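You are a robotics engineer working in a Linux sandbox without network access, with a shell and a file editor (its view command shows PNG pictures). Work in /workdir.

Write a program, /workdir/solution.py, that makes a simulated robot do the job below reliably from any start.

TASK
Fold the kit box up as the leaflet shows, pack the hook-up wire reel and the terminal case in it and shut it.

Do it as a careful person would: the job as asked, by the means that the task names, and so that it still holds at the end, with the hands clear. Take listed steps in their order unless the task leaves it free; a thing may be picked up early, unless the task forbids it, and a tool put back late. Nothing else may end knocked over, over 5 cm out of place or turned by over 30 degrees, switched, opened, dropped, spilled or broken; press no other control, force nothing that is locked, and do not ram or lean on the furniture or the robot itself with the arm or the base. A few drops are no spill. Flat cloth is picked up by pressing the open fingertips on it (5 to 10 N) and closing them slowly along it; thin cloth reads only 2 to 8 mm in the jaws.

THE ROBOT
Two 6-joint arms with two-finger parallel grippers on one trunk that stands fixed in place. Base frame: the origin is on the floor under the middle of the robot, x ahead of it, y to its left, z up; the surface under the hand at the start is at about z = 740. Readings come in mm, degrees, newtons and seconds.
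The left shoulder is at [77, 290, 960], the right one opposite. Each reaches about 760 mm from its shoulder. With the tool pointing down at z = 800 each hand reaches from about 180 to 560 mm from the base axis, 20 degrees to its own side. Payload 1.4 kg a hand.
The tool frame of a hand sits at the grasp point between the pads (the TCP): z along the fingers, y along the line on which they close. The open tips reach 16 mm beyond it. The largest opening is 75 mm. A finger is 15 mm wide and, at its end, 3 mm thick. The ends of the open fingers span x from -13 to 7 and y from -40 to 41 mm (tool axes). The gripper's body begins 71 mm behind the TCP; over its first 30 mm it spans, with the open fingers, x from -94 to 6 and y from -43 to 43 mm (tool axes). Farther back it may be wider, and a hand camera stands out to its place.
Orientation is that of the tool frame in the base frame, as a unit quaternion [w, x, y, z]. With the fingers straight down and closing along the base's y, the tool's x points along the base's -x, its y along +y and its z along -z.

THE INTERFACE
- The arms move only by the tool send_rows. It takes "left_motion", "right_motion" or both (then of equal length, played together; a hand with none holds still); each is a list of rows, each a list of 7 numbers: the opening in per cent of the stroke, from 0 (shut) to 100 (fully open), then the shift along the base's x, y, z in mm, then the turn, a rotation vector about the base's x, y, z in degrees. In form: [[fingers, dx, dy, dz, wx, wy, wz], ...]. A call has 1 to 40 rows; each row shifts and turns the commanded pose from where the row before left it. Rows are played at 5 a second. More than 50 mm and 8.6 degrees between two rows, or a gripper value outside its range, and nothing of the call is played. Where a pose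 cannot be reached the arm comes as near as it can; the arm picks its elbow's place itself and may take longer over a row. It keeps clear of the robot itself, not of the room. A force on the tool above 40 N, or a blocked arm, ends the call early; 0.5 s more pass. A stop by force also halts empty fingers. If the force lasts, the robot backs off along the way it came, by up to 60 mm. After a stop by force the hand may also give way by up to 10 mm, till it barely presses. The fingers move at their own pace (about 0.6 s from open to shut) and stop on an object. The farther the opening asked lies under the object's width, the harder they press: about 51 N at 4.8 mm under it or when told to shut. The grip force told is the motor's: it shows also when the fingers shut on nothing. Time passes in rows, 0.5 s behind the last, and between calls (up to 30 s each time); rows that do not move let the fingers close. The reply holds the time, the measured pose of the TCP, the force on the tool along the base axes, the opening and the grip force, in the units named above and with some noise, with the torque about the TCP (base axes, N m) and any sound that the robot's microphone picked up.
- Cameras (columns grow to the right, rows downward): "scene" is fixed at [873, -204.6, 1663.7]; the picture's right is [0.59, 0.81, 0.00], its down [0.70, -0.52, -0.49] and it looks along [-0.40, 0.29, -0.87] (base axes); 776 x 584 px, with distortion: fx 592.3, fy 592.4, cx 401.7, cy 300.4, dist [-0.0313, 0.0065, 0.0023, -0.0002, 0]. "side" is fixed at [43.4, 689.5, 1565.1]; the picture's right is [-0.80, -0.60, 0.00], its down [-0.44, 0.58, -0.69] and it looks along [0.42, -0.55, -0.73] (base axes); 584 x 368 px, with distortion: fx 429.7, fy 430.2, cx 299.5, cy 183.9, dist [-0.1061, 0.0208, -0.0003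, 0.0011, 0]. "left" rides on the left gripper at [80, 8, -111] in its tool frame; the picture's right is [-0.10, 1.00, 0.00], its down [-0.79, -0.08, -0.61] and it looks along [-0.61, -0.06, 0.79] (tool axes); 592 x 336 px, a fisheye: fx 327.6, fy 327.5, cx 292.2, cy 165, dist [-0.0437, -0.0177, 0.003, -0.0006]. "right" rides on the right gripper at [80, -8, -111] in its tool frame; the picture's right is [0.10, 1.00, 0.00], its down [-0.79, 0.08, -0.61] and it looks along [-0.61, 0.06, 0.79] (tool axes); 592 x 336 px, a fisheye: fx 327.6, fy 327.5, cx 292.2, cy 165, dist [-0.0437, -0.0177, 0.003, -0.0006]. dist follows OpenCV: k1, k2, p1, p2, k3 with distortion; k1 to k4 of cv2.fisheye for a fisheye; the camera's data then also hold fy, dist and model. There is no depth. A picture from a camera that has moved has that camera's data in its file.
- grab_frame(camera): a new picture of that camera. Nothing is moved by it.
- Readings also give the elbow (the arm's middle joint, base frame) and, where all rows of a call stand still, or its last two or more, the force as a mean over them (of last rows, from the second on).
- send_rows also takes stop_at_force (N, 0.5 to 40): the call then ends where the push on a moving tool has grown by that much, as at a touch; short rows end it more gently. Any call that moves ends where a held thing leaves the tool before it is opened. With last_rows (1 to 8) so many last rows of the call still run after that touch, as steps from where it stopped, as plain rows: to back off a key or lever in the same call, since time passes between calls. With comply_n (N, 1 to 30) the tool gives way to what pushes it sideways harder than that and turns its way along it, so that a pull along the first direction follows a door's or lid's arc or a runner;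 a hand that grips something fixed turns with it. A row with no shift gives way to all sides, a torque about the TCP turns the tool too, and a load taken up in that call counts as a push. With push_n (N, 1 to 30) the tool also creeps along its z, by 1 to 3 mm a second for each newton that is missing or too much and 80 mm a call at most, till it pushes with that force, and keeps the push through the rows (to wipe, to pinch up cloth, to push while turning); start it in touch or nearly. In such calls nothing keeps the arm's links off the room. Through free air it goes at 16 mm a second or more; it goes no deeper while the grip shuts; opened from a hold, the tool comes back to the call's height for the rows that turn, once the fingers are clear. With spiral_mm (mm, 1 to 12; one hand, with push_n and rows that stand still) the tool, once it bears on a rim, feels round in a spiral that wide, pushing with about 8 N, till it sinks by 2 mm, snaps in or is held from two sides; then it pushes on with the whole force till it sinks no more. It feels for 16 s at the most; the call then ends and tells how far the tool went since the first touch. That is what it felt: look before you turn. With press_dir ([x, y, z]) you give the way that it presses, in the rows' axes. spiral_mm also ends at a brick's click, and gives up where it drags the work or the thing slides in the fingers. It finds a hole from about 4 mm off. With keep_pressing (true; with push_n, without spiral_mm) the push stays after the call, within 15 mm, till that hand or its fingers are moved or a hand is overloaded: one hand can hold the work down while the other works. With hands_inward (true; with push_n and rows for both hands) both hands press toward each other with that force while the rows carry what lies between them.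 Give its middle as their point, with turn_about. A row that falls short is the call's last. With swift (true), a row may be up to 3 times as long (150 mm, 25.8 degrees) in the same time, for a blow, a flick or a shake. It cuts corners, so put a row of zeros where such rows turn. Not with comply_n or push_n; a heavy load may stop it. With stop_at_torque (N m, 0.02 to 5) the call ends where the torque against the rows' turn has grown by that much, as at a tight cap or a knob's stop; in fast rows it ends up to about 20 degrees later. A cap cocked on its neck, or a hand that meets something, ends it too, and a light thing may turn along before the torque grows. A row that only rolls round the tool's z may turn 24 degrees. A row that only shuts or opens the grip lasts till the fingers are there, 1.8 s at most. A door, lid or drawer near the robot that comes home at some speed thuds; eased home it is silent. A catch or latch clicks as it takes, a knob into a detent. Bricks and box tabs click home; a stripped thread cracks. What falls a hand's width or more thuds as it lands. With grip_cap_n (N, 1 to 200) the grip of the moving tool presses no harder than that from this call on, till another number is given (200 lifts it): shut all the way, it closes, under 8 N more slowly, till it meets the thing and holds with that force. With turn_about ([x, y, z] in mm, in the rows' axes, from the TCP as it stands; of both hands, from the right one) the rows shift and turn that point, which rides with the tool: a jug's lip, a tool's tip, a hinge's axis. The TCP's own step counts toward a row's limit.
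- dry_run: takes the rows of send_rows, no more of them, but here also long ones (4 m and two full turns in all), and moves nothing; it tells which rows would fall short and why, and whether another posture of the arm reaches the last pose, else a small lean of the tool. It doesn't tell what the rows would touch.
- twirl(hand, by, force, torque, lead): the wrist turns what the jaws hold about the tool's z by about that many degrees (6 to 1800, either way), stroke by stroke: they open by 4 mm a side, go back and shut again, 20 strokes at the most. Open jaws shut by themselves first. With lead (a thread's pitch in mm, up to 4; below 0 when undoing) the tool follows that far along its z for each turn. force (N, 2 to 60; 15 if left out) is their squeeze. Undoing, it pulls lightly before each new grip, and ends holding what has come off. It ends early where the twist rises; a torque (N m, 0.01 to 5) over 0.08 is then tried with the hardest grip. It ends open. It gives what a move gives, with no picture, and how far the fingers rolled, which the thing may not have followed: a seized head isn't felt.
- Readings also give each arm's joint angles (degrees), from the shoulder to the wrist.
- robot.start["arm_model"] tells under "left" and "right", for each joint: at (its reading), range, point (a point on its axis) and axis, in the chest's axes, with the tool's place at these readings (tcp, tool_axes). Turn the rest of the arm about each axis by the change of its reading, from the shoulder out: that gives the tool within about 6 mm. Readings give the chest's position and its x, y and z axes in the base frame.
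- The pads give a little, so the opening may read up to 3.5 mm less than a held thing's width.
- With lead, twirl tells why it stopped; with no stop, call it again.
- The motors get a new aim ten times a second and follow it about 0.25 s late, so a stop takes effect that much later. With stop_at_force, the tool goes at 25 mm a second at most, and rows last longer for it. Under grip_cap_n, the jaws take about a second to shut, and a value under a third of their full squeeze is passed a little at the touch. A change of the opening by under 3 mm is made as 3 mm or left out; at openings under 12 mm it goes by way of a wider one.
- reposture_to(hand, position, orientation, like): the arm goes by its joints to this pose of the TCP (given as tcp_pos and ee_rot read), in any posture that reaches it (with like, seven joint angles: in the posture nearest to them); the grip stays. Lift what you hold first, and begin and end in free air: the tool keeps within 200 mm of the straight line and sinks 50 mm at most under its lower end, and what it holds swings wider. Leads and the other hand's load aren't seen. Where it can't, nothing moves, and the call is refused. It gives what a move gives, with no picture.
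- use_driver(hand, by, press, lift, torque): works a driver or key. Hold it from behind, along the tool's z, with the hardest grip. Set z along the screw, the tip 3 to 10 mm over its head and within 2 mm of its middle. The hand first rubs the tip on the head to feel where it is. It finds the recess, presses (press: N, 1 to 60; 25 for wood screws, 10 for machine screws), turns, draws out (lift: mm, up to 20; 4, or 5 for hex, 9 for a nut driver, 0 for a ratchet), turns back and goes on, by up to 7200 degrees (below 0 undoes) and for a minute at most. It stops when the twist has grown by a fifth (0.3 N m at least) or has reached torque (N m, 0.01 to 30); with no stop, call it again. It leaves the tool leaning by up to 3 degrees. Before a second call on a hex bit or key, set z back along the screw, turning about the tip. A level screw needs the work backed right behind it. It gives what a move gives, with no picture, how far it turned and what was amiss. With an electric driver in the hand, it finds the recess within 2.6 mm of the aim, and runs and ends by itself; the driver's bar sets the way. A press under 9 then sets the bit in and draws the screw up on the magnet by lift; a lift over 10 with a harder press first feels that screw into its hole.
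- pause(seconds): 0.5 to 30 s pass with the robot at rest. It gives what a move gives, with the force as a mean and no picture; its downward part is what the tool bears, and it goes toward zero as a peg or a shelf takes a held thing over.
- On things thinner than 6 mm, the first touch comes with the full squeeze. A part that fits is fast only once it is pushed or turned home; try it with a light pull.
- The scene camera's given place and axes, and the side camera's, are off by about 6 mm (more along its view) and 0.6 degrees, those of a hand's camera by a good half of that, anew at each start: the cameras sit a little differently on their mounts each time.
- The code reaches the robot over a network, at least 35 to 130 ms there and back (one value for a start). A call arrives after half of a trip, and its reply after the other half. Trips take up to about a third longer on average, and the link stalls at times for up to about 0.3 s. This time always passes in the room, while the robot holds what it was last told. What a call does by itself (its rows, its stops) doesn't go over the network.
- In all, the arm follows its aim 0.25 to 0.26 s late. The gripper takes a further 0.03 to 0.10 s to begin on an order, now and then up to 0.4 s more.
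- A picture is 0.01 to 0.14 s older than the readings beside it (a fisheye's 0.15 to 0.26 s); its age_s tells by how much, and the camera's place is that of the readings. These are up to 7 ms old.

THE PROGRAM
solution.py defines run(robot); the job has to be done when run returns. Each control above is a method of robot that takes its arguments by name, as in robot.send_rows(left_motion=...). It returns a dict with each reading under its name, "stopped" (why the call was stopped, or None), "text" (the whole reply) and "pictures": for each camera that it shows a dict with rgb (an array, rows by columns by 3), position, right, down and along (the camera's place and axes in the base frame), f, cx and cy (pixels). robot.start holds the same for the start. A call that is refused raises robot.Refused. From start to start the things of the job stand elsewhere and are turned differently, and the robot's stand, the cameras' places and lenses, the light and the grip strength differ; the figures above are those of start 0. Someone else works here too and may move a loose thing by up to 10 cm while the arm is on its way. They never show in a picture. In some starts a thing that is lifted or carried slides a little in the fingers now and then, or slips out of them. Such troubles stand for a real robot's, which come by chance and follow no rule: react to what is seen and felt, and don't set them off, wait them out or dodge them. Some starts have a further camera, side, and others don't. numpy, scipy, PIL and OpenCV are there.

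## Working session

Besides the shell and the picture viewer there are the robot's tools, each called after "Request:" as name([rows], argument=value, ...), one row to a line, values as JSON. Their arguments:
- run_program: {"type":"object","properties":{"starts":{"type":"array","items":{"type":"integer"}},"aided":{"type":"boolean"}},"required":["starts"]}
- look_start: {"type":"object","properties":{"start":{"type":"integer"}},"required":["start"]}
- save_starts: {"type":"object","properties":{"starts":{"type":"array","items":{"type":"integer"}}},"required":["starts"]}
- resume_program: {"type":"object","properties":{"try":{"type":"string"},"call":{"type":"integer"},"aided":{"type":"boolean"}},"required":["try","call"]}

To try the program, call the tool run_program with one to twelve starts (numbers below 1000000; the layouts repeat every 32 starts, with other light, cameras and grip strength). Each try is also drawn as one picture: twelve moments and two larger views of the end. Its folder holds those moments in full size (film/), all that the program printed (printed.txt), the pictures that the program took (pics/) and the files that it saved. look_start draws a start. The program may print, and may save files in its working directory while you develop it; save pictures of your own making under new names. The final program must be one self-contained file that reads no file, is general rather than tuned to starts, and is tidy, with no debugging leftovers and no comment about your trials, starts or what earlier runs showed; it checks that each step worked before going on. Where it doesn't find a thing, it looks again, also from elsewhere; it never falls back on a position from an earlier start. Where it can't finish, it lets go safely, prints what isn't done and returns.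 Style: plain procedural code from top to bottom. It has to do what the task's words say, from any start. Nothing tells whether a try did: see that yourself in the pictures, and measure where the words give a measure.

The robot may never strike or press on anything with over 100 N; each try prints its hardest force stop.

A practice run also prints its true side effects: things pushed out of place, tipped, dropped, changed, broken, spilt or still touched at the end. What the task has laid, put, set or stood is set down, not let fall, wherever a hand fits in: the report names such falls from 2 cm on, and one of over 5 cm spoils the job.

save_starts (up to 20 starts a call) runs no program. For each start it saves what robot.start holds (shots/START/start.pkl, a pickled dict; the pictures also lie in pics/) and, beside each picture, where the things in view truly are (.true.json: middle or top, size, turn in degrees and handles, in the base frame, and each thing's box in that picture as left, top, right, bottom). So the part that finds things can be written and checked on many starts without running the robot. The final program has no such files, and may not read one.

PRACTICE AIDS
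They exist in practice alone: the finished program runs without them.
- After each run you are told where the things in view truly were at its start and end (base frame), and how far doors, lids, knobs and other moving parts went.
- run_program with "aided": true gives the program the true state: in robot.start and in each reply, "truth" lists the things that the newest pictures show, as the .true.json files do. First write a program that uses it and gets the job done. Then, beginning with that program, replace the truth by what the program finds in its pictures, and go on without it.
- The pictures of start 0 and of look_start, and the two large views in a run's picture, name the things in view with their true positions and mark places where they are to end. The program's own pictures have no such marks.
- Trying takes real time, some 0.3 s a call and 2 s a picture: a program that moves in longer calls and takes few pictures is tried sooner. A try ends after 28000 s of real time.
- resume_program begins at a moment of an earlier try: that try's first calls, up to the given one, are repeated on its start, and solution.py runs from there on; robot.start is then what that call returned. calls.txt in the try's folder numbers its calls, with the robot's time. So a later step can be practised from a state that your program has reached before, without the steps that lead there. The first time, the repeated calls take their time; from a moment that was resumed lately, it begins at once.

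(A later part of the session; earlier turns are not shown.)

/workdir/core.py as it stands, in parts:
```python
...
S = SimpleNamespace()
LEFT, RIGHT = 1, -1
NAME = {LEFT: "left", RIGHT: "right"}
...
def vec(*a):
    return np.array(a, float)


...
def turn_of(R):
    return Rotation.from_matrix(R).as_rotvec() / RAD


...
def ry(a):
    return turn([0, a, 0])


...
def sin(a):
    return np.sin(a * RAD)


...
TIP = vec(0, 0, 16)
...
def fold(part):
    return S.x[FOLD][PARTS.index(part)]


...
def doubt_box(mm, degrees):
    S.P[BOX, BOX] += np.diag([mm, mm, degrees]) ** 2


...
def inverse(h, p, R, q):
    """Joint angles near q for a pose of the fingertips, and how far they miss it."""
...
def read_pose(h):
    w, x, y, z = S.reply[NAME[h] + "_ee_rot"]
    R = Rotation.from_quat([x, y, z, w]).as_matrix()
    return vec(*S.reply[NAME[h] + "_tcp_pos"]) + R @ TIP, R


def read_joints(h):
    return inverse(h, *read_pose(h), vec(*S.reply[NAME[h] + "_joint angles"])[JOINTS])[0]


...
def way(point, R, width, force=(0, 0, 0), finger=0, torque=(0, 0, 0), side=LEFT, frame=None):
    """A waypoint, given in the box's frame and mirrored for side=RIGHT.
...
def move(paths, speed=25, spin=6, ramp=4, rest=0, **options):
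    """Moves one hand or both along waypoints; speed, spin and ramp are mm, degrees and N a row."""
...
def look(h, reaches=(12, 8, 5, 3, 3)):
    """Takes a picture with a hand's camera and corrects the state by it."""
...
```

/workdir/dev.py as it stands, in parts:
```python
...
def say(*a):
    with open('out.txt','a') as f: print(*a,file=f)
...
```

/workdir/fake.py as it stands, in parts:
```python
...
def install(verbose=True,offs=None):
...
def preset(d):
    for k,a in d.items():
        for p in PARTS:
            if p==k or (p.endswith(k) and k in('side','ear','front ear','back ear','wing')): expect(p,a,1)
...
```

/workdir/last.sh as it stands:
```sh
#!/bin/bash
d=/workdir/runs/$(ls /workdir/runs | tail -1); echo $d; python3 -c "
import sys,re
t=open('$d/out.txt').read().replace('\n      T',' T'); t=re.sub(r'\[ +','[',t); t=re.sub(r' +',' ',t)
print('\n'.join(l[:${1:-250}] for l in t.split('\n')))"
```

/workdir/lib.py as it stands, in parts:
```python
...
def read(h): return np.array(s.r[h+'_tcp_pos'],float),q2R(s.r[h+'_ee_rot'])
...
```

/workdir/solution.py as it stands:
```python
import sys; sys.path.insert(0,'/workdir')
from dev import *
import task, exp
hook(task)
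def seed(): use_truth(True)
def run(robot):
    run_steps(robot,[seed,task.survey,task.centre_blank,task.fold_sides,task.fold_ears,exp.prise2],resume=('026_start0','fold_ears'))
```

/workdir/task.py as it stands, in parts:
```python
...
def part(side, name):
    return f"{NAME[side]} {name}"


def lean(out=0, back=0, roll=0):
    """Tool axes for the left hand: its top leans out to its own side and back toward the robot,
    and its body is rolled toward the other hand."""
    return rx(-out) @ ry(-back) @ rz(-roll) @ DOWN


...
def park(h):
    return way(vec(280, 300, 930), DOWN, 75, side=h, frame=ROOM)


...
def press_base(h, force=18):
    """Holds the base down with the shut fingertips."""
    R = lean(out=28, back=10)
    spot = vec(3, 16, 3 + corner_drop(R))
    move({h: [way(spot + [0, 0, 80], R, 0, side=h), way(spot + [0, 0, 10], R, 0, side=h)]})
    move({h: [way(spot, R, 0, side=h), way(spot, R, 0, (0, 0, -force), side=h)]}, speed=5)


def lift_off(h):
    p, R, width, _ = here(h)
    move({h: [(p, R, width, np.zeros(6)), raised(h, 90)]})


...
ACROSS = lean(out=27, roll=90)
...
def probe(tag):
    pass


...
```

```bash
cd /workdir; cat > exp.py <<'EOF'
import task
from task import *
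from dev import show, truth, say, keep, D
def off(h):
    q=read_joints(h); qc=inverse(h,*S.arm[h].sent,q)[0]; p,R=read_pose(h)
    say('      dq',qc-q,'dp',np.linalg.norm(S.arm[h].sent[0]-S.arm[h].sent[1]@TIP-p+R@TIP).round(),'dR',np.linalg.norm(turn_of(S.arm[h].sent[1]@R.T)).round(1))
def st(h,tag,*w,cam='scene',**k):
    task.move({h:list(w)},rest=1,**k); task.probe(tag)

def tip_tray(h, end, angle, back):
    out = 90 - fold(part(h, "side"))
    R = ry(-back) @ lean(out=out)
    grip, crease = vec(42 * end, 81.5 + 14 * sin(out), 14), vec(66.6 * end, 81.5, 1.5)
    def tipped(a, width=0, force=0, torque=0, height=0):
        Q = ry(a * end)
        lever, F = Q @ (grip - crease), vec(0, 0, -force)
        return way(crease + lever + [0, height * sin(out), height], Q @ R, width, F, torque=np.cross(-lever / 1000, F) + [0, end * torque, 0], side=h)
    task.move({h: [tipped(0, 26, height=110), tipped(0, 26, height=50)]}, spin=8, rest=1)
    task.move({h: [tipped(0, 26)]}, speed=10)
    task.move({h: [tipped(0)]}, rest=4)
    task.probe('pinched')
    st(h,'10',tipped(0,0,10), tipped(10,0,10,.3),spin=4)
    for a in range(25,angle+1,15):
        st(h,str(a),tipped(a-7,0,10,.3), tipped(a,0,10,.3),spin=4)
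    st(h,'back',*[tipped(a,0,3) for a in np.linspace(angle,0,7)],spin=5)
    st(h,'open',tipped(0),tipped(0,26),tipped(0,26),tipped(0,26,height=10),tipped(0,26,height=110))
def tip_front():
    task.move({LEFT:[park(LEFT)]})
    tip_tray(RIGHT,-1,55,-5)
EOF
cat > fk.py <<'EOF'
"""python3 fk.py state name... : offline check of functions in exp.py"""
import sys,fake,task,exp,os
from core import *
fake.install('all' if os.environ.get('V') else True); fake.preset(fake.STATE.get(sys.argv[1],{}))
exp.move=task.move; exp.look=task.look; exp.read_joints=task.read_joints
task.move({h:[task.park(h)] for h in NAME})
exec(os.environ.get('X',''),vars(exp))
for n in sys.argv[2:]: (getattr(exp,n))()
EOF
python3 fk.py raise_front tip_front; sed -i 's/exp.prise2/exp.tip_front/' solution.py
```

```text
st:8 gap (300, 'finger', 'w5') lim (26, 'r', 3) low (27, 'cam') box (46, 'body', 'right side') plat (21, 'cam')
st:8 gap (295, 'finger', 'w5') lim (27, 'r', 3) low (28, 'cam') box (42, 'body', 'right side') plat (44, 'cam')
```

```bash
cd /workdir; for b in -10 -15 -20; do echo $b; sed -i "s/tip_tray(RIGHT,-1,55,.*)/tip_tray(RIGHT,-1,55,$b)/" exp.py; V=1 python3 fk.py raise_front tip_front | tail -9; done
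```

```text
-10
tip_tray:18 gap (320, 'body', 'w4') lim (17, 'r', 4) low (128, 'body') box (83, 'body', 'right side') plat (155, 'finger')
tip_tray:19 gap (316, 'body', 'w4') lim (29, 'r', 4) low (78, 'body') box (33, 'body', 'right side') plat (177, 'cam')
tip_tray:20 gap (316, 'body', 'w4') lim (34, 'r', 4) low (78, 'body') box (33, 'body', 'right side') plat (177, 'cam')
st:8 gap (314, 'finger', 'w4') lim (38, 'r', 4) low (78, 'body') box (32, 'body', 'right side') plat (150, 'cam')
st:8 gap (309, 'finger', 'w5') lim (60, 'r', 3) low (100, 'body') box (54, 'body', 'right side') plat (102, 'cam')
st:8 gap (300, 'finger', 'w5') lim (44, 'r', 3) low (75, 'cam') box (47, 'body', 'right side') plat (59, 'cam')
st:8 gap (299, 'finger', 'w5') lim (30, 'r', 3) low (40, 'cam') box (49, 'body', 'right side') plat (25, 'cam')
st:8 gap (294, 'finger', 'w5') lim (31, 'r', 3) low (41, 'cam') box (33, 'body', 'right side') plat (47, 'cam')
st:8 gap (322, 'body', 'w4') lim (15, 'r', 4) low (78, 'body') box (33, 'body', 'right side') plat (183, 'cam')
-15
tip_tray:18 gap (323, 'body', 'w4') lim (11, 'r', 4) low (119, 'body') box (73, 'body', 'right side') plat (155, 'finger')
tip_tray:19 gap (320, 'body', 'w4') lim (21, 'r', 4) low (69, 'body') box (23, 'body', 'right side') plat (191, 'cam')
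tip_tray:20 gap (320, 'body', 'w4') lim (26, 'r', 4) low (69, 'body') box (23, 'body', 'right side') plat (191, 'cam')
st:8 gap (314, 'body', 'w4') lim (31, 'r', 4) low (68, 'body') box (22, 'body', 'right side') plat (164, 'cam')
st:8 gap (312, 'body', 'w5') lim (56, 'r', 4) low (101, 'body') box (55, 'body', 'right side') plat (115, 'cam')
st:8 gap (301, 'finger', 'w5') lim (48, 'r', 3) low (86, 'cam') box (51, 'body', 'right side') plat (70, 'cam')
st:8 gap (299, 'finger', 'w5') lim (33, 'r', 3) low (53, 'cam') box (49, 'body', 'right side') plat (34, 'cam')
st:8 gap (293, 'finger', 'w5') lim (27, 'r', 4) low (53, 'cam') box (23, 'body', 'right side') plat (54, 'cam')
st:8 gap (326, 'body', 'w4') lim (7, 'r', 4) low (69, 'body') box (24, 'body', 'right side') plat (196, 'cam')
-20
tip_tray:18 gap (327, 'body', 'w4') lim (4, 'r', 4) low (109, 'body') box (63, 'body', 'right side') plat (153, 'finger')
tip_tray:19 gap (325, 'body', 'w4') lim (13, 'r', 4) low (59, 'body') box (13, 'body', 'right side') plat (205, 'cam')
tip_tray:20 gap (325, 'body', 'w4') lim (18, 'r', 4) low (59, 'body') box (13, 'body', 'right side') plat (205, 'cam')
st:8 gap (316, 'body', 'w4') lim (23, 'r', 4) low (58, 'body') box (12, 'body', 'right side') plat (179, 'cam')
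st:8 gap (312, 'finger', 'w4') lim (50, 'r', 4) low (99, 'body') box (53, 'body', 'right side') plat (130, 'cam')
st:8 gap (303, 'finger', 'w5') lim (54, 'r', 3) low (97, 'cam') box (55, 'body', 'right side') plat (82, 'cam')
st:8 gap (299, 'finger', 'w5') lim (38, 'r', 3) low (65, 'cam') box (49, 'body', 'right side') plat (42, 'cam')
st:8 gap (293, 'finger', 'w5') lim (20, 'r', 4) low (58, 'body') box (13, 'body', 'right side') plat (59, 'cam')
st:8 gap (331, 'body', 'w4') lim (0, 'r', 4) low (59, 'body') box (13, 'body', 'right side') plat (210, 'cam')
```

```bash
cd /workdir; sed -i "s/tip_tray(RIGHT,-1,55,.*)/tip_tray(RIGHT,-1,45,-12)/; s/range(25,angle+1,15)/range(25,angle+1,20)/" exp.py; python3 fk.py raise_front tip_front
```

```text
st:8 gap (323, 'body', 'w4') lim (12, 'r', 4) low (75, 'body') box (29, 'body', 'right side') plat (188, 'cam')
```

Request:
resume_program(try="026_start0", call=164, aided=true)

```text
start 0: the program ran to its end; ended at 286 s after 15 calls; force stops 0; side effects: none; picture: runs/030_start0/film.png
truly, at the start (base frame, mm): kit box middle [400.0, -46.0, 741.0], turned -103.0 degrees; hook-up wire reel middle [387.0, -248.0, 749.0], turned -128.0 degrees; kit box inside top [401.0, -46.0, 743.0], turned -103.0 degrees; terminal case middle [378.0, 189.0, 749.0], turned -97.0 degrees; kit box right front ear middle [287.0, -129.0, 741.0], turned to -0.0 degrees (shut 90.0, open 0.0); kit box left front ear middle [333.0, 77.0, 741.0], turned to -0.0 degrees (shut 90.0, open 0.0); kit box right side middle [377.0, -149.0, 741.0], turned to -0.0 degrees (shut 90.0, open 0.0); kit box front wall middle [311.0, -26.0, 741.0], turned to -0.0 degrees (shut 90.0, open 0.0); kit box wall top middle [284.0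, -20.0, 741.0], turned to -0.0 degrees (shut 90.0, open 0.0); kit box inner wall middle [258.0, -14.0, 741.0], turned to 0.0 degrees (shut 90.0, open 0.0); kit box left side middle [423.0, 57.0, 741.0], turned to -0.0 degrees (shut 90.0, open 0.0); kit box right back ear middle [465.0, -169.0, 741.0], turned to 0.0 degrees (shut 90.0, open 0.0); kit box back wall middle [488.0, -66.0, 741.0], turned to -0.0 degrees (shut 90.0, open 0.0); kit box left back ear middle [511.0, 37.0, 741.0], turned to 0.0 degrees (shut 90.0, open 0.0); kit box right lid wing middle [554.0, -178.0, 741.0], turned to 0.0 degrees (shut 90.0, open 0.0); kit box lid middle [572.0, -84.0, 741.0], turned to -0.0 degrees (shut 90.0, open 0.0)
truly, at the end (base frame, mm): kit box middle [427.0, -4.0, 741.0], turned -94.0 degrees; hook-up wire reel middle [387.0, -248.0, 749.0], turned -128.0 degrees; kit box inside top [429.0, -4.0, 743.0], turned -94.0 degrees; terminal case middle [378.0, 189.0, 749.0], turned -97.0 degrees; kit box right side middle [421.0, -87.0, 766.0], turned to 86.5 degrees (shut 90.0, open 0.0); kit box right front ear middle [358.0, -53.0, 767.0], turned to 85.0 degrees (shut 90.0, open 0.0); kit box right back ear middle [488.0, -65.0, 767.0], turned to 85.5 degrees (shut 90.0, open 0.0); kit box front wall middle [338.0, 3.0, 750.0], turned to 19.8 degrees (shut 90.0, open 0.0); kit box wall top middle [313.0, 5.0, 759.0], turned to 0.0 degrees (shut 90.0, open 0.0); kit box inner wall middle [287.0, 7.0, 768.0], turned to 0.0 degrees (shut 90.0, open 0.0); kit box left front ear middle [365.0, 56.0, 768.0], turned to 82.3 degrees (shut 90.0, open 0.0); kit box back wall middle [518.0, -11.0, 741.0], turned to 0.0 degrees (shut 90.0, open 0.0); kit box left side middle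 [434.0, 79.0, 766.0], turned to 85.0 degrees (shut 90.0, open 0.0); kit box left back ear middle [497.0, 48.0, 768.0], turned to 84.5 degrees (shut 90.0, open 0.0); kit box right lid wing middle [598.0, -112.0, 742.0], turned to 0.1 degrees (shut 90.0, open 0.0); kit box lid middle [603.0, -18.0, 742.0], turned to 0.0 degrees (shut 90.0, open 0.0)
truly, parts that move: kit box right front ear turns from 90 (shut) to 0 (open) degrees: -0 at the start, -0 to 85.7 on the way, 85 at the end; kit box left front ear turns from 90 (shut) to 0 (open) degrees: -0 at the start, -0 to 83.1 on the way, 82.3 at the end; kit box right side turns from 90 (shut) to 0 (open) degrees: -0 at the start, -0 to 86.9 on the way, 86.5 at the end; kit box front wall turns from 90 (shut) to 0 (open) degrees: -0 at the start, -0 to 45.1 on the way, 19.8 at the end; kit box wall top turns from 90 (shut) to 0 (open) degrees: -0 at the start, -0 to -0 on the way, 0 at the end; kit box inner wall turns from 90 (shut) to 0 (open) degrees: 0 at the start, 0 to 0 on the way, 0 at the end; kit box left side turns from 90 (shut) to 0 (open) degrees: -0 at the start, -0 to 85.2 on the way, 85 at the end; kit box right back ear turns from 90 (shut) to 0 (open) degrees: 0 at the start, 0 to 85.5 on the way, 85.5 at the end
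```

```bash
cd /workdir; ./last.sh
```

```text
/workdir/runs/030_start0
[168] pinched l: tip[-165.8 293.2 191. ] lag[0.2 0.2 1. ] F[-1.3 -0.1 0.1] w75.0 r: tip[-43.9 -81.9 12.6] lag[-1.9 0.4 -1.4] F[-0.9 -0.4 2.2] w2.2 T lbe=84.5 lfe=83.1 ls=85.1 rbe=85.5 rfe=85.7 rs=86.7 box=(428.0, -4.0, 741.0, -4.0, 0)
[170] 10 l: tip[-165.7 293.2 191.1] lag[0.3 0.2 1.1] F[-1.2 -0.6 -1.1] w75.0 r: tip[-45.7 -83.2 16.5] lag[-1.2 -0.9 -1.6] F[0.9 -0.7 10.1] w2.2 T bw=-0.8 fw=9.9 box=(427.0, -4.0, 753.0, -5.0, 10)
[172] 25 l: tip[-165.6 293.3 191.2] lag[0.4 0.3 1.2] F[-0.1 -0.3 -1.2] w75.0 r: tip[-48.6 -82.6 21.3] lag[1. -0.3 -2. ] F[1.7 0.7 9.3] w2.2 T fw=24.9 box=(422.0, -4.0, 769.0, -5.0, 25)
[174] 45 l: tip[-165.5 293.3 191.3] lag[0.5 0.3 1.3] F[-0.7 -0.2 -0.7] w75.0 r: tip[-54.3 -81.9 27. ] lag[3.8 0.4 -0.7] F[1.7 0.3 7.9] w2.2 T fw=45.0 rfe=85.0 box=(409.0, -3.0, 788.0, -5.0, 45)
[176] back l: tip[-165.3 293.4 191.6] lag[0.7 0.4 1.6] F[-0.5 -0.2 -1.1] w75.0 r: tip[-45.1 -81.9 13.1] lag[-3.1 0.4 -0.9] F[-2.9 -1.6 3.9] w2.2 T bw=0.1 fw=19.8 lfe=82.3 box=(427.0, -4.0, 742.0, -4.0, 0)
[178] open l: tip[-165.3 293.5 191.7] lag[0.7 0.5 1.7] F[-0.3 -0.3 -1. ] w75.0 r: tip[-42.9 -87.8 121.7] lag[-0.9 0.6 -2.3] F[-0.3 0.7 -0.7] w26.0 T box=(427.0, -4.0, 741.0, -4.0, 0)
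== checkpoint tip_front call 179 t=286.3 cpu=1
```

```bash
cd /workdir
cat >> exp.py <<'EOF'

def shift_tray(h, to):
    out = 90 - fold(part(h, "side"))
    R = lean(out=out, back=10)
    def at(width, height=0):
        return way(vec(0, 81.5 + (20 + height) * sin(out), 20 + height), R, width, side=h)
    task.move({h: [at(26, 100), at(26, 50)]}, spin=8)
    task.move({h: [at(26)]}, speed=10)
    task.move({h: [at(0)]}, rest=4)
    w=[at(0,3)]; S.x[BOX]=to
    task.move({h: w+[at(0,3),at(0)]}, speed=6,rest=1)
    task.move({h: [at(26),at(26),at(26,10),at(26,100)]},rest=1)
    doubt_box(2,1); task.look(h)
def shift(): shift_tray(RIGHT,vec(446,0,0))

def on_inner(wall, top, inner, r):
    a = np.cumsum([wall, top, inner])
    normal = vec(sin(a[2]), 0, cos(a[2]))
    return vec(-66.6 - cos(a) @ [48, 6.9, r], 22, 1.5 + sin(a) @ [48, 6.9, r]) - 1.5 * normal, normal

def roll():
    h = LEFT
    start = fold("front wall")
    def tip(wall, top, inner, force, width=52, gap=0):
        slope = wall + top + inner
        tilt = np.interp(slope, [20, 60, 170, 240], [18, 22, 18, 3])
        point, normal = on_inner(wall, top, inner, 30)
        if slope < 85:
            point = on_inner(wall, top, inner, 44.5)[0] + 14.5 * vec(sin(tilt - 17), 0, -cos(tilt - 17))
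        radial = vec(-normal[2], 0, normal[0])
        back = np.interp(slope, [160, 200], [3, 0])
        return way(point - [back + gap, 0, -2 * (slope > 130)], ry(-tilt) @ ACROSS, width,
                   force * (normal - radial * np.interp(slope, [20, 65], [1.1, 0])), finger=1, side=h)
    p, *rest = tip(start, 0, 0, 0, 14, gap=8)
    task.move({h: [way(vec(-120, 60, 120), ACROSS, 14, side=h)]}, spin=8)
    press_base(-h, force=20)
    task.move({h: [(p + [0, 0, 60], *rest), (p, *rest)]}, speed=15)
    for stage in ([(start, 0, 0, 0, 14), (start+10, 2, 2, 1.3, 14), (45, 4, 4, 2.5, 14)], [(60, 4, 4, 2.6, 14), (75, 5, 5, 2.8, 14), (88, 5, 5, 3, 26)], [(90, 15, 8, 8, 38), (90, 30, 8, 6.5)], [(90, 50, 8, 5.5), (90, 70, 8, 5.5)],
                  [(90, 90, 8, 5.5)], [(90, 93, 20, 9)], [(90, 93, 35, 8, 47)], [(90, 93, 50, 7, 39)], [(90, 93, 65, 7, 30)], [(90, 93, 80, 7, 20)]):
        task.move({h: [tip(*a) for a in stage]}, speed=5, rest=1)
        task.probe(str(stage[-1]))
    p, R, *_ = tip(90, 90, 90, 0, 10)
    task.move({h: [(p, R, 0, np.zeros(6))]}, speed=3, rest=4)
    task.probe("squeezed")
    task.move({h: [(p, R, 40, np.zeros(6))]}, rest=2)
    task.move({h: [way(vec(-64, 45, 65), ACROSS, 40, side=h), way(vec(-70, 70, 110), ACROSS, 40, side=h)]}, rest=1)
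    task.probe("free")
    lift_off(-h)
EOF
X="expect('front wall',20,1)" python3 fk.py raise_front shift roll
sed -i "s/exp.tip_front\],resume=.*/exp.tip_front,fixa,exp.shift,exp.roll],resume=('030_start0','tip_front'))/; s/^def run/def fixa(): use_truth(True)\ndef run/" solution.py; cat solution.py
```

```text
press_base:81 gap (87, 'body', 'w4') lim (60, 'r', 2) low (56, 'body') box (9, 'body', 'right side') plat (139, 'cam')
roll:66 gap (106, 'finger', 'cam') lim (32, 'l', 3) low (73, 'cam') box (60, 'body', 'inner wall') plat (36, 'body')
roll:69 gap (91, 'finger', 'body') lim (33, 'l', 3) low (73, 'cam') box (59, 'body', 'inner wall') plat (45, 'body')
lift_off:86 gap (55, 'body', 'body') lim (56, 'r', 4) low (57, 'body') box (9, 'body', 'right side') plat (149, 'cam')
import sys; sys.path.insert(0,'/workdir')
from dev import *
import task, exp
hook(task)
def seed(): use_truth(True)
def fixa(): use_truth(True)
def run(robot):
    run_steps(robot,[seed,task.survey,task.centre_blank,task.fold_sides,task.fold_ears,exp.tip_front,fixa,exp.shift,exp.roll],resume=('030_start0','tip_front'))
```

```bash
cd /workdir; sed -i "s/vec(446,0,0)/vec(452,0,0)/; s/\[18, 22, 18, 3\]/[14, 22, 18, 3]/" exp.py; X="expect('front wall',20,1)" python3 fk.py raise_front shift roll
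```

```text
press_base:81 gap (87, 'body', 'w4') lim (59, 'r', 2) low (56, 'body') box (9, 'body', 'right side') plat (144, 'cam')
roll:66 gap (105, 'finger', 'cam') lim (35, 'l', 3) low (74, 'cam') box (60, 'body', 'inner wall') plat (49, 'body')
lift_off:86 gap (55, 'body', 'body') lim (55, 'r', 4) low (57, 'body') box (9, 'body', 'right side') plat (155, 'cam')
```

Request:
resume_program(try="030_start0", call=179, aided=true)

```text
start 0: the program ran to its end; ended at 332 s after 36 calls; force stops 0; side effects: none; picture: runs/031_start0/film.png
truly, at the start (base frame, mm): kit box middle [400.0, -46.0, 741.0], turned -103.0 degrees; hook-up wire reel middle [387.0, -248.0, 749.0], turned -128.0 degrees; kit box inside top [401.0, -46.0, 743.0], turned -103.0 degrees; terminal case middle [378.0, 189.0, 749.0], turned -97.0 degrees; kit box right front ear middle [287.0, -129.0, 741.0], turned to -0.0 degrees (shut 90.0, open 0.0); kit box left front ear middle [333.0, 77.0, 741.0], turned to -0.0 degrees (shut 90.0, open 0.0); kit box right side middle [377.0, -149.0, 741.0], turned to -0.0 degrees (shut 90.0, open 0.0); kit box front wall middle [311.0, -26.0, 741.0], turned to -0.0 degrees (shut 90.0, open 0.0); kit box wall top middle [284.0, -20.0, 741.0], turned to -0.0 degrees (shut 90.0, open 0.0); kit box inner wall middle [258.0, -14.0, 741.0], turned to 0.0 degrees (shut 90.0, open 0.0); kit box left side middle [423.0, 57.0, 741.0], turned to -0.0 degrees (shut 90.0, open 0.0); kit box right back ear middle [465.0, -169.0, 741.0], turned to 0.0 degrees (shut 90.0, open 0.0); kit box back wall middle [488.0, -66.0, 741.0], turned to -0.0 degrees (shut 90.0, open 0.0); kit box left back ear middle [511.0, 37.0, 741.0], turned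 to 0.0 degrees (shut 90.0, open 0.0); kit box right lid wing middle [554.0, -178.0, 741.0], turned to 0.0 degrees (shut 90.0, open 0.0); kit box lid middle [572.0, -84.0, 741.0], turned to -0.0 degrees (shut 90.0, open 0.0)
truly, at the end (base frame, mm): kit box middle [448.0, -2.0, 741.0], turned -89.0 degrees; hook-up wire reel middle [387.0, -248.0, 749.0], turned -128.0 degrees; kit box inside top [450.0, -2.0, 743.0], turned -89.0 degrees; terminal case middle [378.0, 189.0, 749.0], turned -97.0 degrees; kit box left front ear middle [381.0, 52.0, 768.0], turned to 83.3 degrees (shut 90.0, open 0.0); kit box right side middle [449.0, -85.0, 766.0], turned to 86.5 degrees (shut 90.0, open 0.0); kit box inner wall middle [373.0, -3.0, 797.0], turned to 44.1 degrees (shut 90.0, open 0.0); kit box right back ear middle [514.0, -57.0, 767.0], turned to 85.4 degrees (shut 90.0, open 0.0); kit box right front ear middle [383.0, -57.0, 767.0], turned to 85.8 degrees (shut 90.0, open 0.0); kit box left side middle [447.0, 82.0, 766.0], turned to 85.2 degrees (shut 90.0, open 0.0); kit box wall top middle [352.0, -3.0, 782.0], turned to 55.2 degrees (shut 90.0, open 0.0); kit box front wall middle [366.0, -3.0, 760.0], turned to 50.5 degrees (shut 90.0, open 0.0); kit box left back ear middle [513.0, 56.0, 768.0], turned to 84.4 degrees (shut 90.0, open 0.0); kit box back wall middle [539.0, -1.0, 742.0], turned to 0.2 degrees (shut 90.0, open 0.0); kit box lid middle [624.0, 1.0, 742.0], turned to -0.2 degrees (shut 90.0, open 0.0); kit box right lid wing middle [628.0, -94.0, 742.0], turned to 0.1 degrees (shut 90.0, open 0.0)
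truly, parts that move: kit box right front ear turns from 90 (shut) to 0 (open) degrees: -0 at the start, -0 to 100 on the way, 85.8 at the end; kit box left front ear turns from 90 (shut) to 0 (open) degrees: -0 at the start, -0 to 97.3 on the way, 83.3 at the end; kit box right side turns from 90 (shut) to 0 (open) degrees: -0 at the start, -0 to 90.1 on the way, 86.5 at the end; kit box front wall turns from 90 (shut) to 0 (open) degrees: -0 at the start, -0 to 91.1 on the way, 50.5 at the end; kit box wall top turns from 90 (shut) to 0 (open) degrees: -0 at the start, -0 to 97 on the way, 55.2 at the end; kit box inner wall turns from 90 (shut) to 0 (open) degrees: 0 at the start, 0 to 88 on the way, 44.1 at the end; kit box left side turns from 90 (shut) to 0 (open) degrees: -0 at the start, -0 to 90 on the way, 85.2 at the end; kit box right back ear turns from 90 (shut) to 0 (open) degrees: 0 at the start, 0 to 85.5 on the way, 85.4 at the end
```

```bash
cd /workdir; ./last.sh
```

```text
/workdir/runs/031_start0
== checkpoint fixa call 179 t=286.3 cpu=1
[185] look r 119/221 box [453.3 -1.2 -0.2] err [3.3 1.8 -0.2] 
== checkpoint shift call 185 t=296.4 cpu=1
[190] (45, 4, 4, 2.5, 14) l: tip[-138.8 24. 62.7] lag[2.9 2. 4.4] F[-3.5 1.3 -0.7] w13.9 T fw=45.0 iw=7.7 lbe=84.5 lfe=82.3 ls=85.0 rbe=85.4 rfe=84.9 rs=86.5 wt=8.6 box=(450.0, -3.0, 741.0, 0.0, 0)
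[192] (88, 5, 5, 3, 26) l: tip[-76.4 21.8 83.4] lag[4. -0.2 1.7] F[-5. 1.2 0.4] w25.4 T fw=90.6 lfe=90.8 ls=82.8 rfe=90.2 rs=85.5
[194] (90, 30, 8, 6.5) l: tip[-62.4 22.3 73.1] lag[10.9 0.3 1.7] F[-3.4 -0.1 2.4] w52.4 T iw=13.1 lfe=95.9 rfe=100.0 wt=38.4
[196] (90, 70, 8, 5.5) l: tip[-54.5 21. 61.4] lag[3.7 -1. 7.9] F[-6. 3. 11.2] w52.4 T lfe=97.3 rfe=94.9 wt=56.9 box=(450.0, -2.0, 741.0, 0.0, 0)
[198] (90, 90, 8, 5.5) l: tip[-57.7 22.1 38.3] lag[-1.8 0.1 -4.1] F[0.7 0.9 4.8] w52.7 T fw=86.0 iw=18.1 lfe=89.4 ls=89.9 rfe=89.6 rs=90.1 wt=93.4
[200] (90, 93, 20, 9) l: tip[-73.9 26.3 18.2] lag[-16.9 4.3 -17.7] F[3.4 -2.3 3.1] w52.7 T fw=88.7 iw=61.7 wt=97.0
[202] (90, 93, 35, 8, 47) l: tip[-72.4 25.5 19.1] lag[-13.9 3.5 -11.6] F[3.3 -0.7 5.5] w47.4 T 
[204] (90, 93, 50, 7, 39) l: tip[-69. 25.6 20.3] lag[-9.1 3.6 -6.3] F[4.1 -2.1 3.9] w39.7 T box=(449.0, -2.0, 741.0, 0.0, 0)
[206] (90, 93, 65, 7, 30) l: tip[-65.7 25.1 20.4] lag[-3.6 3.1 -2.7] F[4.7 0.6 4.2] w30.4 T 
[208] (90, 93, 80, 7, 20) l: tip[-63. 24.2 21. ] lag[1.5 2.2 -0. ] F[8.2 1.5 4.2] w20.8 T iw=63.0 wt=96.2 box=(448.0, -2.0, 741.0, 1.0, 0)
[210] squeezed l: tip[-65.9 26.7 20.9] lag[-2.7 4.7 -0.3] F[-5.1 1.7 3.7] w15.8 T iw=88.0 ls=88.6 rs=88.7 wt=79.0
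[213] free l: tip[-71.7 71.7 108.4] lag[-1.7 1.7 -1.6] F[-0.1 -1.2 -0.8] w39.7 T fw=50.5 iw=44.1 lfe=83.3 ls=85.2 rfe=85.8 rs=86.5 wt=55.2
== checkpoint roll call 215 t=332.2 cpu=1
```

```bash
cd /workdir; python3 - <<'EOF'
s=open('exp.py').read()
a=s.index("    for stage in ([(start"); b=s.index("    task.move({h: [way(vec(-64, 45, 65)")
s=s[:a]+'''    for stage in ([(start, 0, 0, 0, 14), (start+10, 4, 4, 1.3, 14), (45, 8, 8, 2.3, 14), (60, 8, 8, 2.3, 14), (75, 8, 8, 2.4, 14), (88, 8, 8, 2.7, 26)], [(90, 15, 10, 4.2, 38), (90, 35, 12, 4.2)], [(90, 55, 12, 4.2), (90, 75, 12, 4.2)],
                  [(90, 92, 14, 4.5)], [(90, 93, 30, 4.5, 48)], [(90, 93, 50, 4.5, 40)]):
        task.move({h: [tip(*a) for a in stage]}, speed=5, rest=1)
        task.probe(str(stage[-1]))
    R = ACROSS
    def jaws(width, z=7, mid=None):
        return way(vec(-68.5 + width / 2 if mid is None else mid, 22, z), R, width, side=h)
    task.move({h: [jaws(36, 20), jaws(36)]}, speed=4, rest=1); task.probe("deep")
    for k in range(3):
        task.move({h: [jaws(24), jaws(16), jaws(0, mid=-63)]}, speed=2, rest=4)
        task.probe("squeezed")
        task.move({h: [jaws(20)]}, rest=3)
        task.probe("eased")
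    task.move({h: [jaws(40, mid=-63)]}, rest=2)
'''+s[b:]
open('exp.py','w').write(s)
EOF
X="expect('front wall',20,1)" python3 fk.py raise_front shift roll
sed -i "s/resume=.*/resume=('031_start0','shift'))/" solution.py
```

```text
press_base:81 gap (87, 'body', 'w4') lim (59, 'r', 2) low (56, 'body') box (9, 'body', 'right side') plat (144, 'cam')
roll:66 gap (105, 'finger', 'cam') lim (35, 'l', 3) low (74, 'cam') box (60, 'body', 'inner wall') plat (49, 'body')
lift_off:86 gap (55, 'body', 'body') lim (55, 'r', 4) low (57, 'body') box (9, 'body', 'right side') plat (155, 'cam')
```

Request:
resume_program(try="031_start0", call=185, aided=true)

```text
start 0: the program ran to its end; ended at 342 s after 34 calls; force stops 0; side effects: none; picture: runs/032_start0/film.png
truly, at the start (base frame, mm): kit box middle [400.0, -46.0, 741.0], turned -103.0 degrees; hook-up wire reel middle [387.0, -248.0, 749.0], turned -128.0 degrees; kit box inside top [401.0, -46.0, 743.0], turned -103.0 degrees; terminal case middle [378.0, 189.0, 749.0], turned -97.0 degrees; kit box right front ear middle [287.0, -129.0, 741.0], turned to -0.0 degrees (shut 90.0, open 0.0); kit box left front ear middle [333.0, 77.0, 741.0], turned to -0.0 degrees (shut 90.0, open 0.0); kit box right side middle [377.0, -149.0, 741.0], turned to -0.0 degrees (shut 90.0, open 0.0); kit box front wall middle [311.0, -26.0, 741.0], turned to -0.0 degrees (shut 90.0, open 0.0); kit box wall top middle [284.0, -20.0, 741.0], turned to -0.0 degrees (shut 90.0, open 0.0); kit box inner wall middle [258.0, -14.0, 741.0], turned to 0.0 degrees (shut 90.0, open 0.0); kit box left side middle [423.0, 57.0, 741.0], turned to -0.0 degrees (shut 90.0, open 0.0); kit box right back ear middle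 [465.0, -169.0, 741.0], turned to 0.0 degrees (shut 90.0, open 0.0); kit box back wall middle [488.0, -66.0, 741.0], turned to -0.0 degrees (shut 90.0, open 0.0); kit box left back ear middle [511.0, 37.0, 741.0], turned to 0.0 degrees (shut 90.0, open 0.0); kit box right lid wing middle [554.0, -178.0, 741.0], turned to 0.0 degrees (shut 90.0, open 0.0); kit box lid middle [572.0, -84.0, 741.0], turned to -0.0 degrees (shut 90.0, open 0.0)
truly, at the end (base frame, mm): kit box middle [450.0, -2.0, 741.0], turned -90.0 degrees; hook-up wire reel middle [387.0, -248.0, 749.0], turned -128.0 degrees; kit box inside top [452.0, -2.0, 743.0], turned -90.0 degrees; terminal case middle [378.0, 189.0, 749.0], turned -97.0 degrees; kit box left front ear middle [384.0, 52.0, 767.0], turned to 84.6 degrees (shut 90.0, open 0.0); kit box inner wall middle [379.0, -2.0, 791.0], turned to 61.9 degrees (shut 90.0, open 0.0); kit box right side middle [449.0, -85.0, 766.0], turned to 86.5 degrees (shut 90.0, open 0.0); kit box right back ear middle [515.0, -58.0, 767.0], turned to 85.4 degrees (shut 90.0, open 0.0); kit box right front ear middle [384.0, -55.0, 767.0], turned to 85.8 degrees (shut 90.0, open 0.0); kit box wall top middle [355.0, -1.0, 783.0], turned to 53.9 degrees (shut 90.0, open 0.0); kit box left side middle [450.0, 81.0, 766.0], turned to 86.4 degrees (shut 90.0, open 0.0); kit box front wall middle [368.0, -1.0, 761.0], turned to 52.1 degrees (shut 90.0, open 0.0); kit box left back ear middle [516.0, 54.0, 767.0], turned to 84.4 degrees (shut 90.0, open 0.0); kit box back wall middle [541.0, -2.0, 742.0], turned to 0.1 degrees (shut 90.0, open 0.0); kit box lid middle [626.0, -3.0, 742.0], turned to -0.1 degrees (shut 90.0, open 0.0); kit box right lid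 wing middle [629.0, -98.0, 742.0], turned to 0.1 degrees (shut 90.0, open 0.0)
truly, parts that move: kit box right front ear turns from 90 (shut) to 0 (open) degrees: -0 at the start, -0 to 98 on the way, 85.8 at the end; kit box left front ear turns from 90 (shut) to 0 (open) degrees: -0 at the start, -0 to 94.8 on the way, 84.6 at the end; kit box right side turns from 90 (shut) to 0 (open) degrees: -0 at the start, -0 to 90.4 on the way, 86.5 at the end; kit box front wall turns from 90 (shut) to 0 (open) degrees: -0 at the start, -0 to 91 on the way, 52.1 at the end; kit box wall top turns from 90 (shut) to 0 (open) degrees: -0 at the start, -0 to 98.2 on the way, 53.9 at the end; kit box inner wall turns from 90 (shut) to 0 (open) degrees: 0 at the start, 0 to 111.1 on the way, 61.9 at the end; kit box left side turns from 90 (shut) to 0 (open) degrees: -0 at the start, -0 to 90.4 on the way, 86.4 at the end; kit box right back ear turns from 90 (shut) to 0 (open) degrees: 0 at the start, 0 to 85.5 on the way, 85.4 at the end
```

```bash
cd /workdir; ./last.sh
```

```text
/workdir/runs/032_start0
[190] (88, 8, 8, 2.7, 26) l: tip[-76.5 23.2 80.8] lag[0.5 1.2 -0.4] F[-4.1 1.2 0.3] w25.4 T fw=90.6 iw=7.7 lbe=84.5 lfe=90.9 ls=82.6 rbe=85.4 rfe=90.3 rs=85.5 wt=9.9 box=(450.0, -3.0, 741.0, 0.0, 0)
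[192] (90, 35, 12, 4.2) l: tip[-67.6 22.4 69.1] lag[1.7 0.4 -1. ] F[-3.9 -0.2 3. ] w51.8 T iw=13.4 lfe=94.6 rfe=98.0 wt=38.9
[194] (90, 75, 12, 4.2) l: tip[-60.1 21.5 46.2] lag[-3.3 -0.5 -2.7] F[-0.8 -0.5 4.1] w52.1 T fw=89.2 iw=12.3 ls=88.3 rfe=94.8 rs=88.2 wt=83.6
[196] (90, 92, 14, 4.5) l: tip[-60.1 22.4 36.9] lag[-4. 0.4 -2. ] F[-0.2 -0. 4.5] w52.1 T fw=90.1 iw=15.7 lfe=92.5 ls=90.4 rfe=92.5 rs=90.4 wt=98.0 box=(450.0, -2.0, 741.0, 0.0, 0)
[198] (90, 93, 30, 4.5, 48) l: tip[-62.8 21.7 31.3] lag[-5.4 -0.3 -1.1] F[1. -1.1 5.4] w49.3 T iw=32.1 lfe=91.5 rfe=91.8
[200] (90, 93, 50, 4.5, 40) l: tip[-65.4 21.2 26.8] lag[-5. -0.8 0.3] F[0.5 0.2 3.7] w39.7 T iw=48.9 lfe=90.4 rfe=90.8
[202] deep l: tip[-54.5 19.4 15.5] lag[-4. -2.6 8.5] F[-2. 0.6 4.8] w34.4 T lfe=89.7 rfe=89.7
[204] squeezed l: tip[-65.6 20.3 16.1] lag[-2.6 -1.7 9.1] F[0.1 0.9 3.9] w8.4 T iw=111.1 ls=89.2 rs=89.4 wt=69.0
[206] eased l: tip[-62.5 20.1 11.3] lag[-4. -1.9 4.3] F[-2.9 1.4 2.6] w18.6 T iw=91.7 ls=88.4 rs=88.6 wt=76.5
[208] squeezed l: tip[-66.6 19.9 11.7] lag[-3.6 -2.1 4.7] F[0.9 1.4 2.8] w8.7 T iw=108.5 wt=71.7
[210] eased l: tip[-63.2 21.9 7. ] lag[-4.7 -0.1 -0. ] F[-1.5 0.2 0.9] w19.8 T wt=69.7
[212] squeezed l: tip[-66.4 22. 8.1] lag[-3.4 -0. 1.1] F[0.7 0.2 -0.3] w8.4 T iw=110.7
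[214] eased l: tip[-61.4 21.7 7.4] lag[-2.9 -0.3 0.4] F[0.2 -1. 0.9] w21.4 T fw=88.7 iw=92.3 wt=74.2
[217] free l: tip[-69.7 70.3 109. ] lag[0.3 0.3 -1. ] F[-0.6 -0.5 0.2] w40.3 T fw=52.1 iw=61.9 lfe=84.6 ls=86.4 rfe=85.8 rs=86.5 wt=53.9
== checkpoint roll call 219 t=341.6 cpu=1
```

```bash
cd /workdir; python3 - <<'EOF'
s=open('exp.py').read()
a=s.index("    R = ACROSS\n    def jaws"); b=s.index("    task.probe(\"free\")\n    lift_off")
s=s[:a]+'''    lift_off(-h)
    task.move({-h: [park(-h)]})
def lock():
    h = LEFT
    def jaws(width, z=14, mid=None, down=0):
        return way(vec(-68.5 + width / 2 if mid is None else mid, 10, z), lean(roll=90), width, (0, 0, -down), side=h)
    task.move({h: [jaws(38, 24, down=2), jaws(36, 14, down=2)]}, speed=4, spin=4, rest=1); task.probe("deep")
    task.move({h: [jaws(24, down=2), jaws(16, down=2), jaws(0, mid=-63)]}, speed=2, rest=4)
    task.probe("squeezed")
    task.move({h: [jaws(0, mid=-63)]}, rest=4, grip_cap_n=18)
    task.probe("capped")
    for d in (10,20,30):
        task.move({h: [jaws(0, mid=-63, down=d)]}, rest=3)
        task.probe(f"down{d}")
    task.move({h: [jaws(0, 10, mid=-63)]}, rest=2, grip_cap_n=200)
    task.move({h: [jaws(30, 10, mid=-63)]}, rest=2)
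    task.move({h: [jaws(30, 110, mid=-63)]}, rest=1)
    task.probe("free")
'''
open('exp.py','w').write(s)
EOF
X="expect('front wall',20,1)" python3 fk.py raise_front shift roll lock
sed -i "s/exp.roll\]/exp.roll,exp.lock]/" solution.py
```

```text
press_base:81 gap (87, 'body', 'w4') lim (59, 'r', 2) low (56, 'body') box (9, 'body', 'right side') plat (144, 'cam')
roll:66 gap (105, 'finger', 'cam') lim (35, 'l', 3) low (74, 'cam') box (60, 'body', 'inner wall') plat (49, 'body')
lift_off:86 gap (21, 'w5', 'body') lim (55, 'r', 4) low (57, 'body') box (9, 'body', 'right side') plat (155, 'cam')
```

Request:
resume_program(try="031_start0", call=185, aided=true)

```text
start 0: the program ran to its end; ended at 344 s after 34 calls; force stops 0; side effects: none; picture: runs/033_start0/film.png
truly, at the start (base frame, mm): kit box middle [400.0, -46.0, 741.0], turned -103.0 degrees; hook-up wire reel middle [387.0, -248.0, 749.0], turned -128.0 degrees; kit box inside top [401.0, -46.0, 743.0], turned -103.0 degrees; terminal case middle [378.0, 189.0, 749.0], turned -97.0 degrees; kit box right front ear middle [287.0, -129.0, 741.0], turned to -0.0 degrees (shut 90.0, open 0.0); kit box left front ear middle [333.0, 77.0, 741.0], turned to -0.0 degrees (shut 90.0, open 0.0); kit box right side middle [377.0, -149.0, 741.0], turned to -0.0 degrees (shut 90.0, open 0.0); kit box front wall middle [311.0, -26.0, 741.0], turned to -0.0 degrees (shut 90.0, open 0.0); kit box wall top middle [284.0, -20.0, 741.0], turned to -0.0 degrees (shut 90.0, open 0.0); kit box inner wall middle [258.0, -14.0, 741.0], turned to 0.0 degrees (shut 90.0, open 0.0); kit box left side middle [423.0, 57.0, 741.0], turned to -0.0 degrees (shut 90.0, open 0.0); kit box right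 back ear middle [465.0, -169.0, 741.0], turned to 0.0 degrees (shut 90.0, open 0.0); kit box back wall middle [488.0, -66.0, 741.0], turned to -0.0 degrees (shut 90.0, open 0.0); kit box left back ear middle [511.0, 37.0, 741.0], turned to 0.0 degrees (shut 90.0, open 0.0); kit box right lid wing middle [554.0, -178.0, 741.0], turned to 0.0 degrees (shut 90.0, open 0.0); kit box lid middle [572.0, -84.0, 741.0], turned to -0.0 degrees (shut 90.0, open 0.0)
truly, at the end (base frame, mm): kit box middle [454.0, -19.0, 742.0], turned -90.0 degrees; hook-up wire reel middle [387.0, -248.0, 749.0], turned -128.0 degrees; kit box inside top [455.0, -19.0, 743.0], turned -90.0 degrees; terminal case middle [378.0, 189.0, 749.0], turned -97.0 degrees; kit box wall top middle [390.0, -20.0, 790.0], turned to 75.7 degrees (shut 90.0, open 0.0); kit box left front ear middle [390.0, 33.0, 766.0], turned to 89.6 degrees (shut 90.0, open 0.0); kit box inner wall middle [394.0, -20.0, 767.0], turned to 103.2 degrees (shut 90.0, open 0.0); kit box front wall middle [387.0, -20.0, 766.0], turned to 89.6 degrees (shut 90.0, open 0.0); kit box left side middle [454.0, 63.0, 766.0], turned to 88.7 degrees (shut 90.0, open 0.0); kit box right front ear middle [390.0, -72.0, 766.0], turned to 89.6 degrees (shut 90.0, open 0.0); kit box right side middle [454.0, -101.0, 766.0], turned to 89.0 degrees (shut 90.0, open 0.0); kit box left back ear middle [520.0, 36.0, 766.0], turned to 83.7 degrees (shut 90.0, open 0.0); kit box right back ear middle [519.0, -74.0, 766.0], turned to 84.7 degrees (shut 90.0, open 0.0); kit box back wall middle [545.0, -19.0, 742.0], turned to -0.2 degrees (shut 90.0, open 0.0); kit box lid middle [630.0, -19.0, 741.0], turned to 0.1 degrees (shut 90.0, open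 0.0); kit box left lid wing middle [633.0, 76.0, 742.0], turned to 0.1 degrees (shut 90.0, open 0.0)
truly, parts that move: kit box right front ear turns from 90 (shut) to 0 (open) degrees: -0 at the start, -0 to 98.3 on the way, 89.6 at the end; kit box left front ear turns from 90 (shut) to 0 (open) degrees: -0 at the start, -0 to 97.7 on the way, 89.6 at the end; kit box right side turns from 90 (shut) to 0 (open) degrees: -0 at the start, -0 to 90.3 on the way, 89 at the end; kit box front wall turns from 90 (shut) to 0 (open) degrees: -0 at the start, -0 to 91 on the way, 89.6 at the end; kit box wall top turns from 90 (shut) to 0 (open) degrees: -0 at the start, -0 to 98 on the way, 75.7 at the end; kit box inner wall turns from 90 (shut) to 0 (open) degrees: 0 at the start, 0 to 110.3 on the way, 103.2 at the end; kit box left side turns from 90 (shut) to 0 (open) degrees: -0 at the start, -0 to 90.3 on the way, 88.7 at the end; kit box right back ear turns from 90 (shut) to 0 (open) degrees: 0 at the start, 0 to 85.5 on the way, 84.7 at the end
```

```bash
cd /workdir; ./last.sh | tail -n +8
```

```text
== checkpoint roll call 203 t=326.2 cpu=1
[204] !! ['stopped in row 10 (left hand): the held thing left the tool; the commanded pose is now the measured one']
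[204] deep l: tip[-55.7 12.2 10.4] lag[0. 0. 0.] F[-0.5 1.3 1.4] w33.8 r: tip[-173. -298.4 189.2] lag[-0.6 0.9 -0.8] F[0.9 0.1 -0.3] w74.4 T fw=88.5 iw=53.5 rfe=89.5 wt=97.2 box=(453.0, -15.0, 741.0, 4.0, 0)
[206] squeezed l: tip[-62. 12.7 10.9] lag[1. 2.7 -3.1] F[0.9 -1.5 -1.3] w8.7 r: tip[-172.7 -297.9 189.2] lag[-0.3 1.5 -0.8] F[0.4 0.8 -0.1] w74.4 T fw=90.0 iw=110.3 lbe=83.7 ls=88.8 rbe=84.7 rs=89.0 wt=69.8 box=(455.0, -19.0, 742.0, 0.0, 0)
[208] capped l: tip[-62.1 12.6 11. ] lag[0.9 2.6 -3. ] F[1.5 -1.5 -1.1] w8.7 r: tip[-172.7 -297.9 189.2] lag[-0.3 1.5 -0.8] F[-0. 0.8 0.8] w74.4 T 
[210] down10 l: tip[-63.8 11.8 10.2] lag[-0.8 1.8 -3.8] F[1.8 -0.5 8.3] w8.7 r: tip[-172.7 -297.9 189.2] lag[-0.3 1.5 -0.8] F[0.7 0.7 0.9] w74.4 T box=(454.0, -20.0, 742.0, 0.0, 0)
[212] down20 r: tip[-172.7 -297.9 189.2] lag[-0.3 1.5 -0.8] F[-0.3 0.2 -0.2] w74.4 T iw=109.6 wt=70.6 box=(454.0, -20.0, 742.0, 0.0, 1)
[214] down30 r: tip[-172.7 -297.9 189.2] lag[-0.3 1.5 -0.8] F[-0.5 -0.1 0.2] w74.4 T iw=106.4 wt=73.9
[218] free l: tip[-62.9 12.2 108.2] lag[0.1 2.2 -1.8] F[-0.1 -0.1 -0.1] w29.8 r: tip[-172.8 -297.9 189.1] lag[-0.4 1.5 -0.9] F[0.6 0.2 -0.9] w74.4 T iw=103.2 wt=75.7 box=(454.0, -19.0, 742.0, 0.0, 0)
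== checkpoint lock call 219 t=344.3 cpu=2
```

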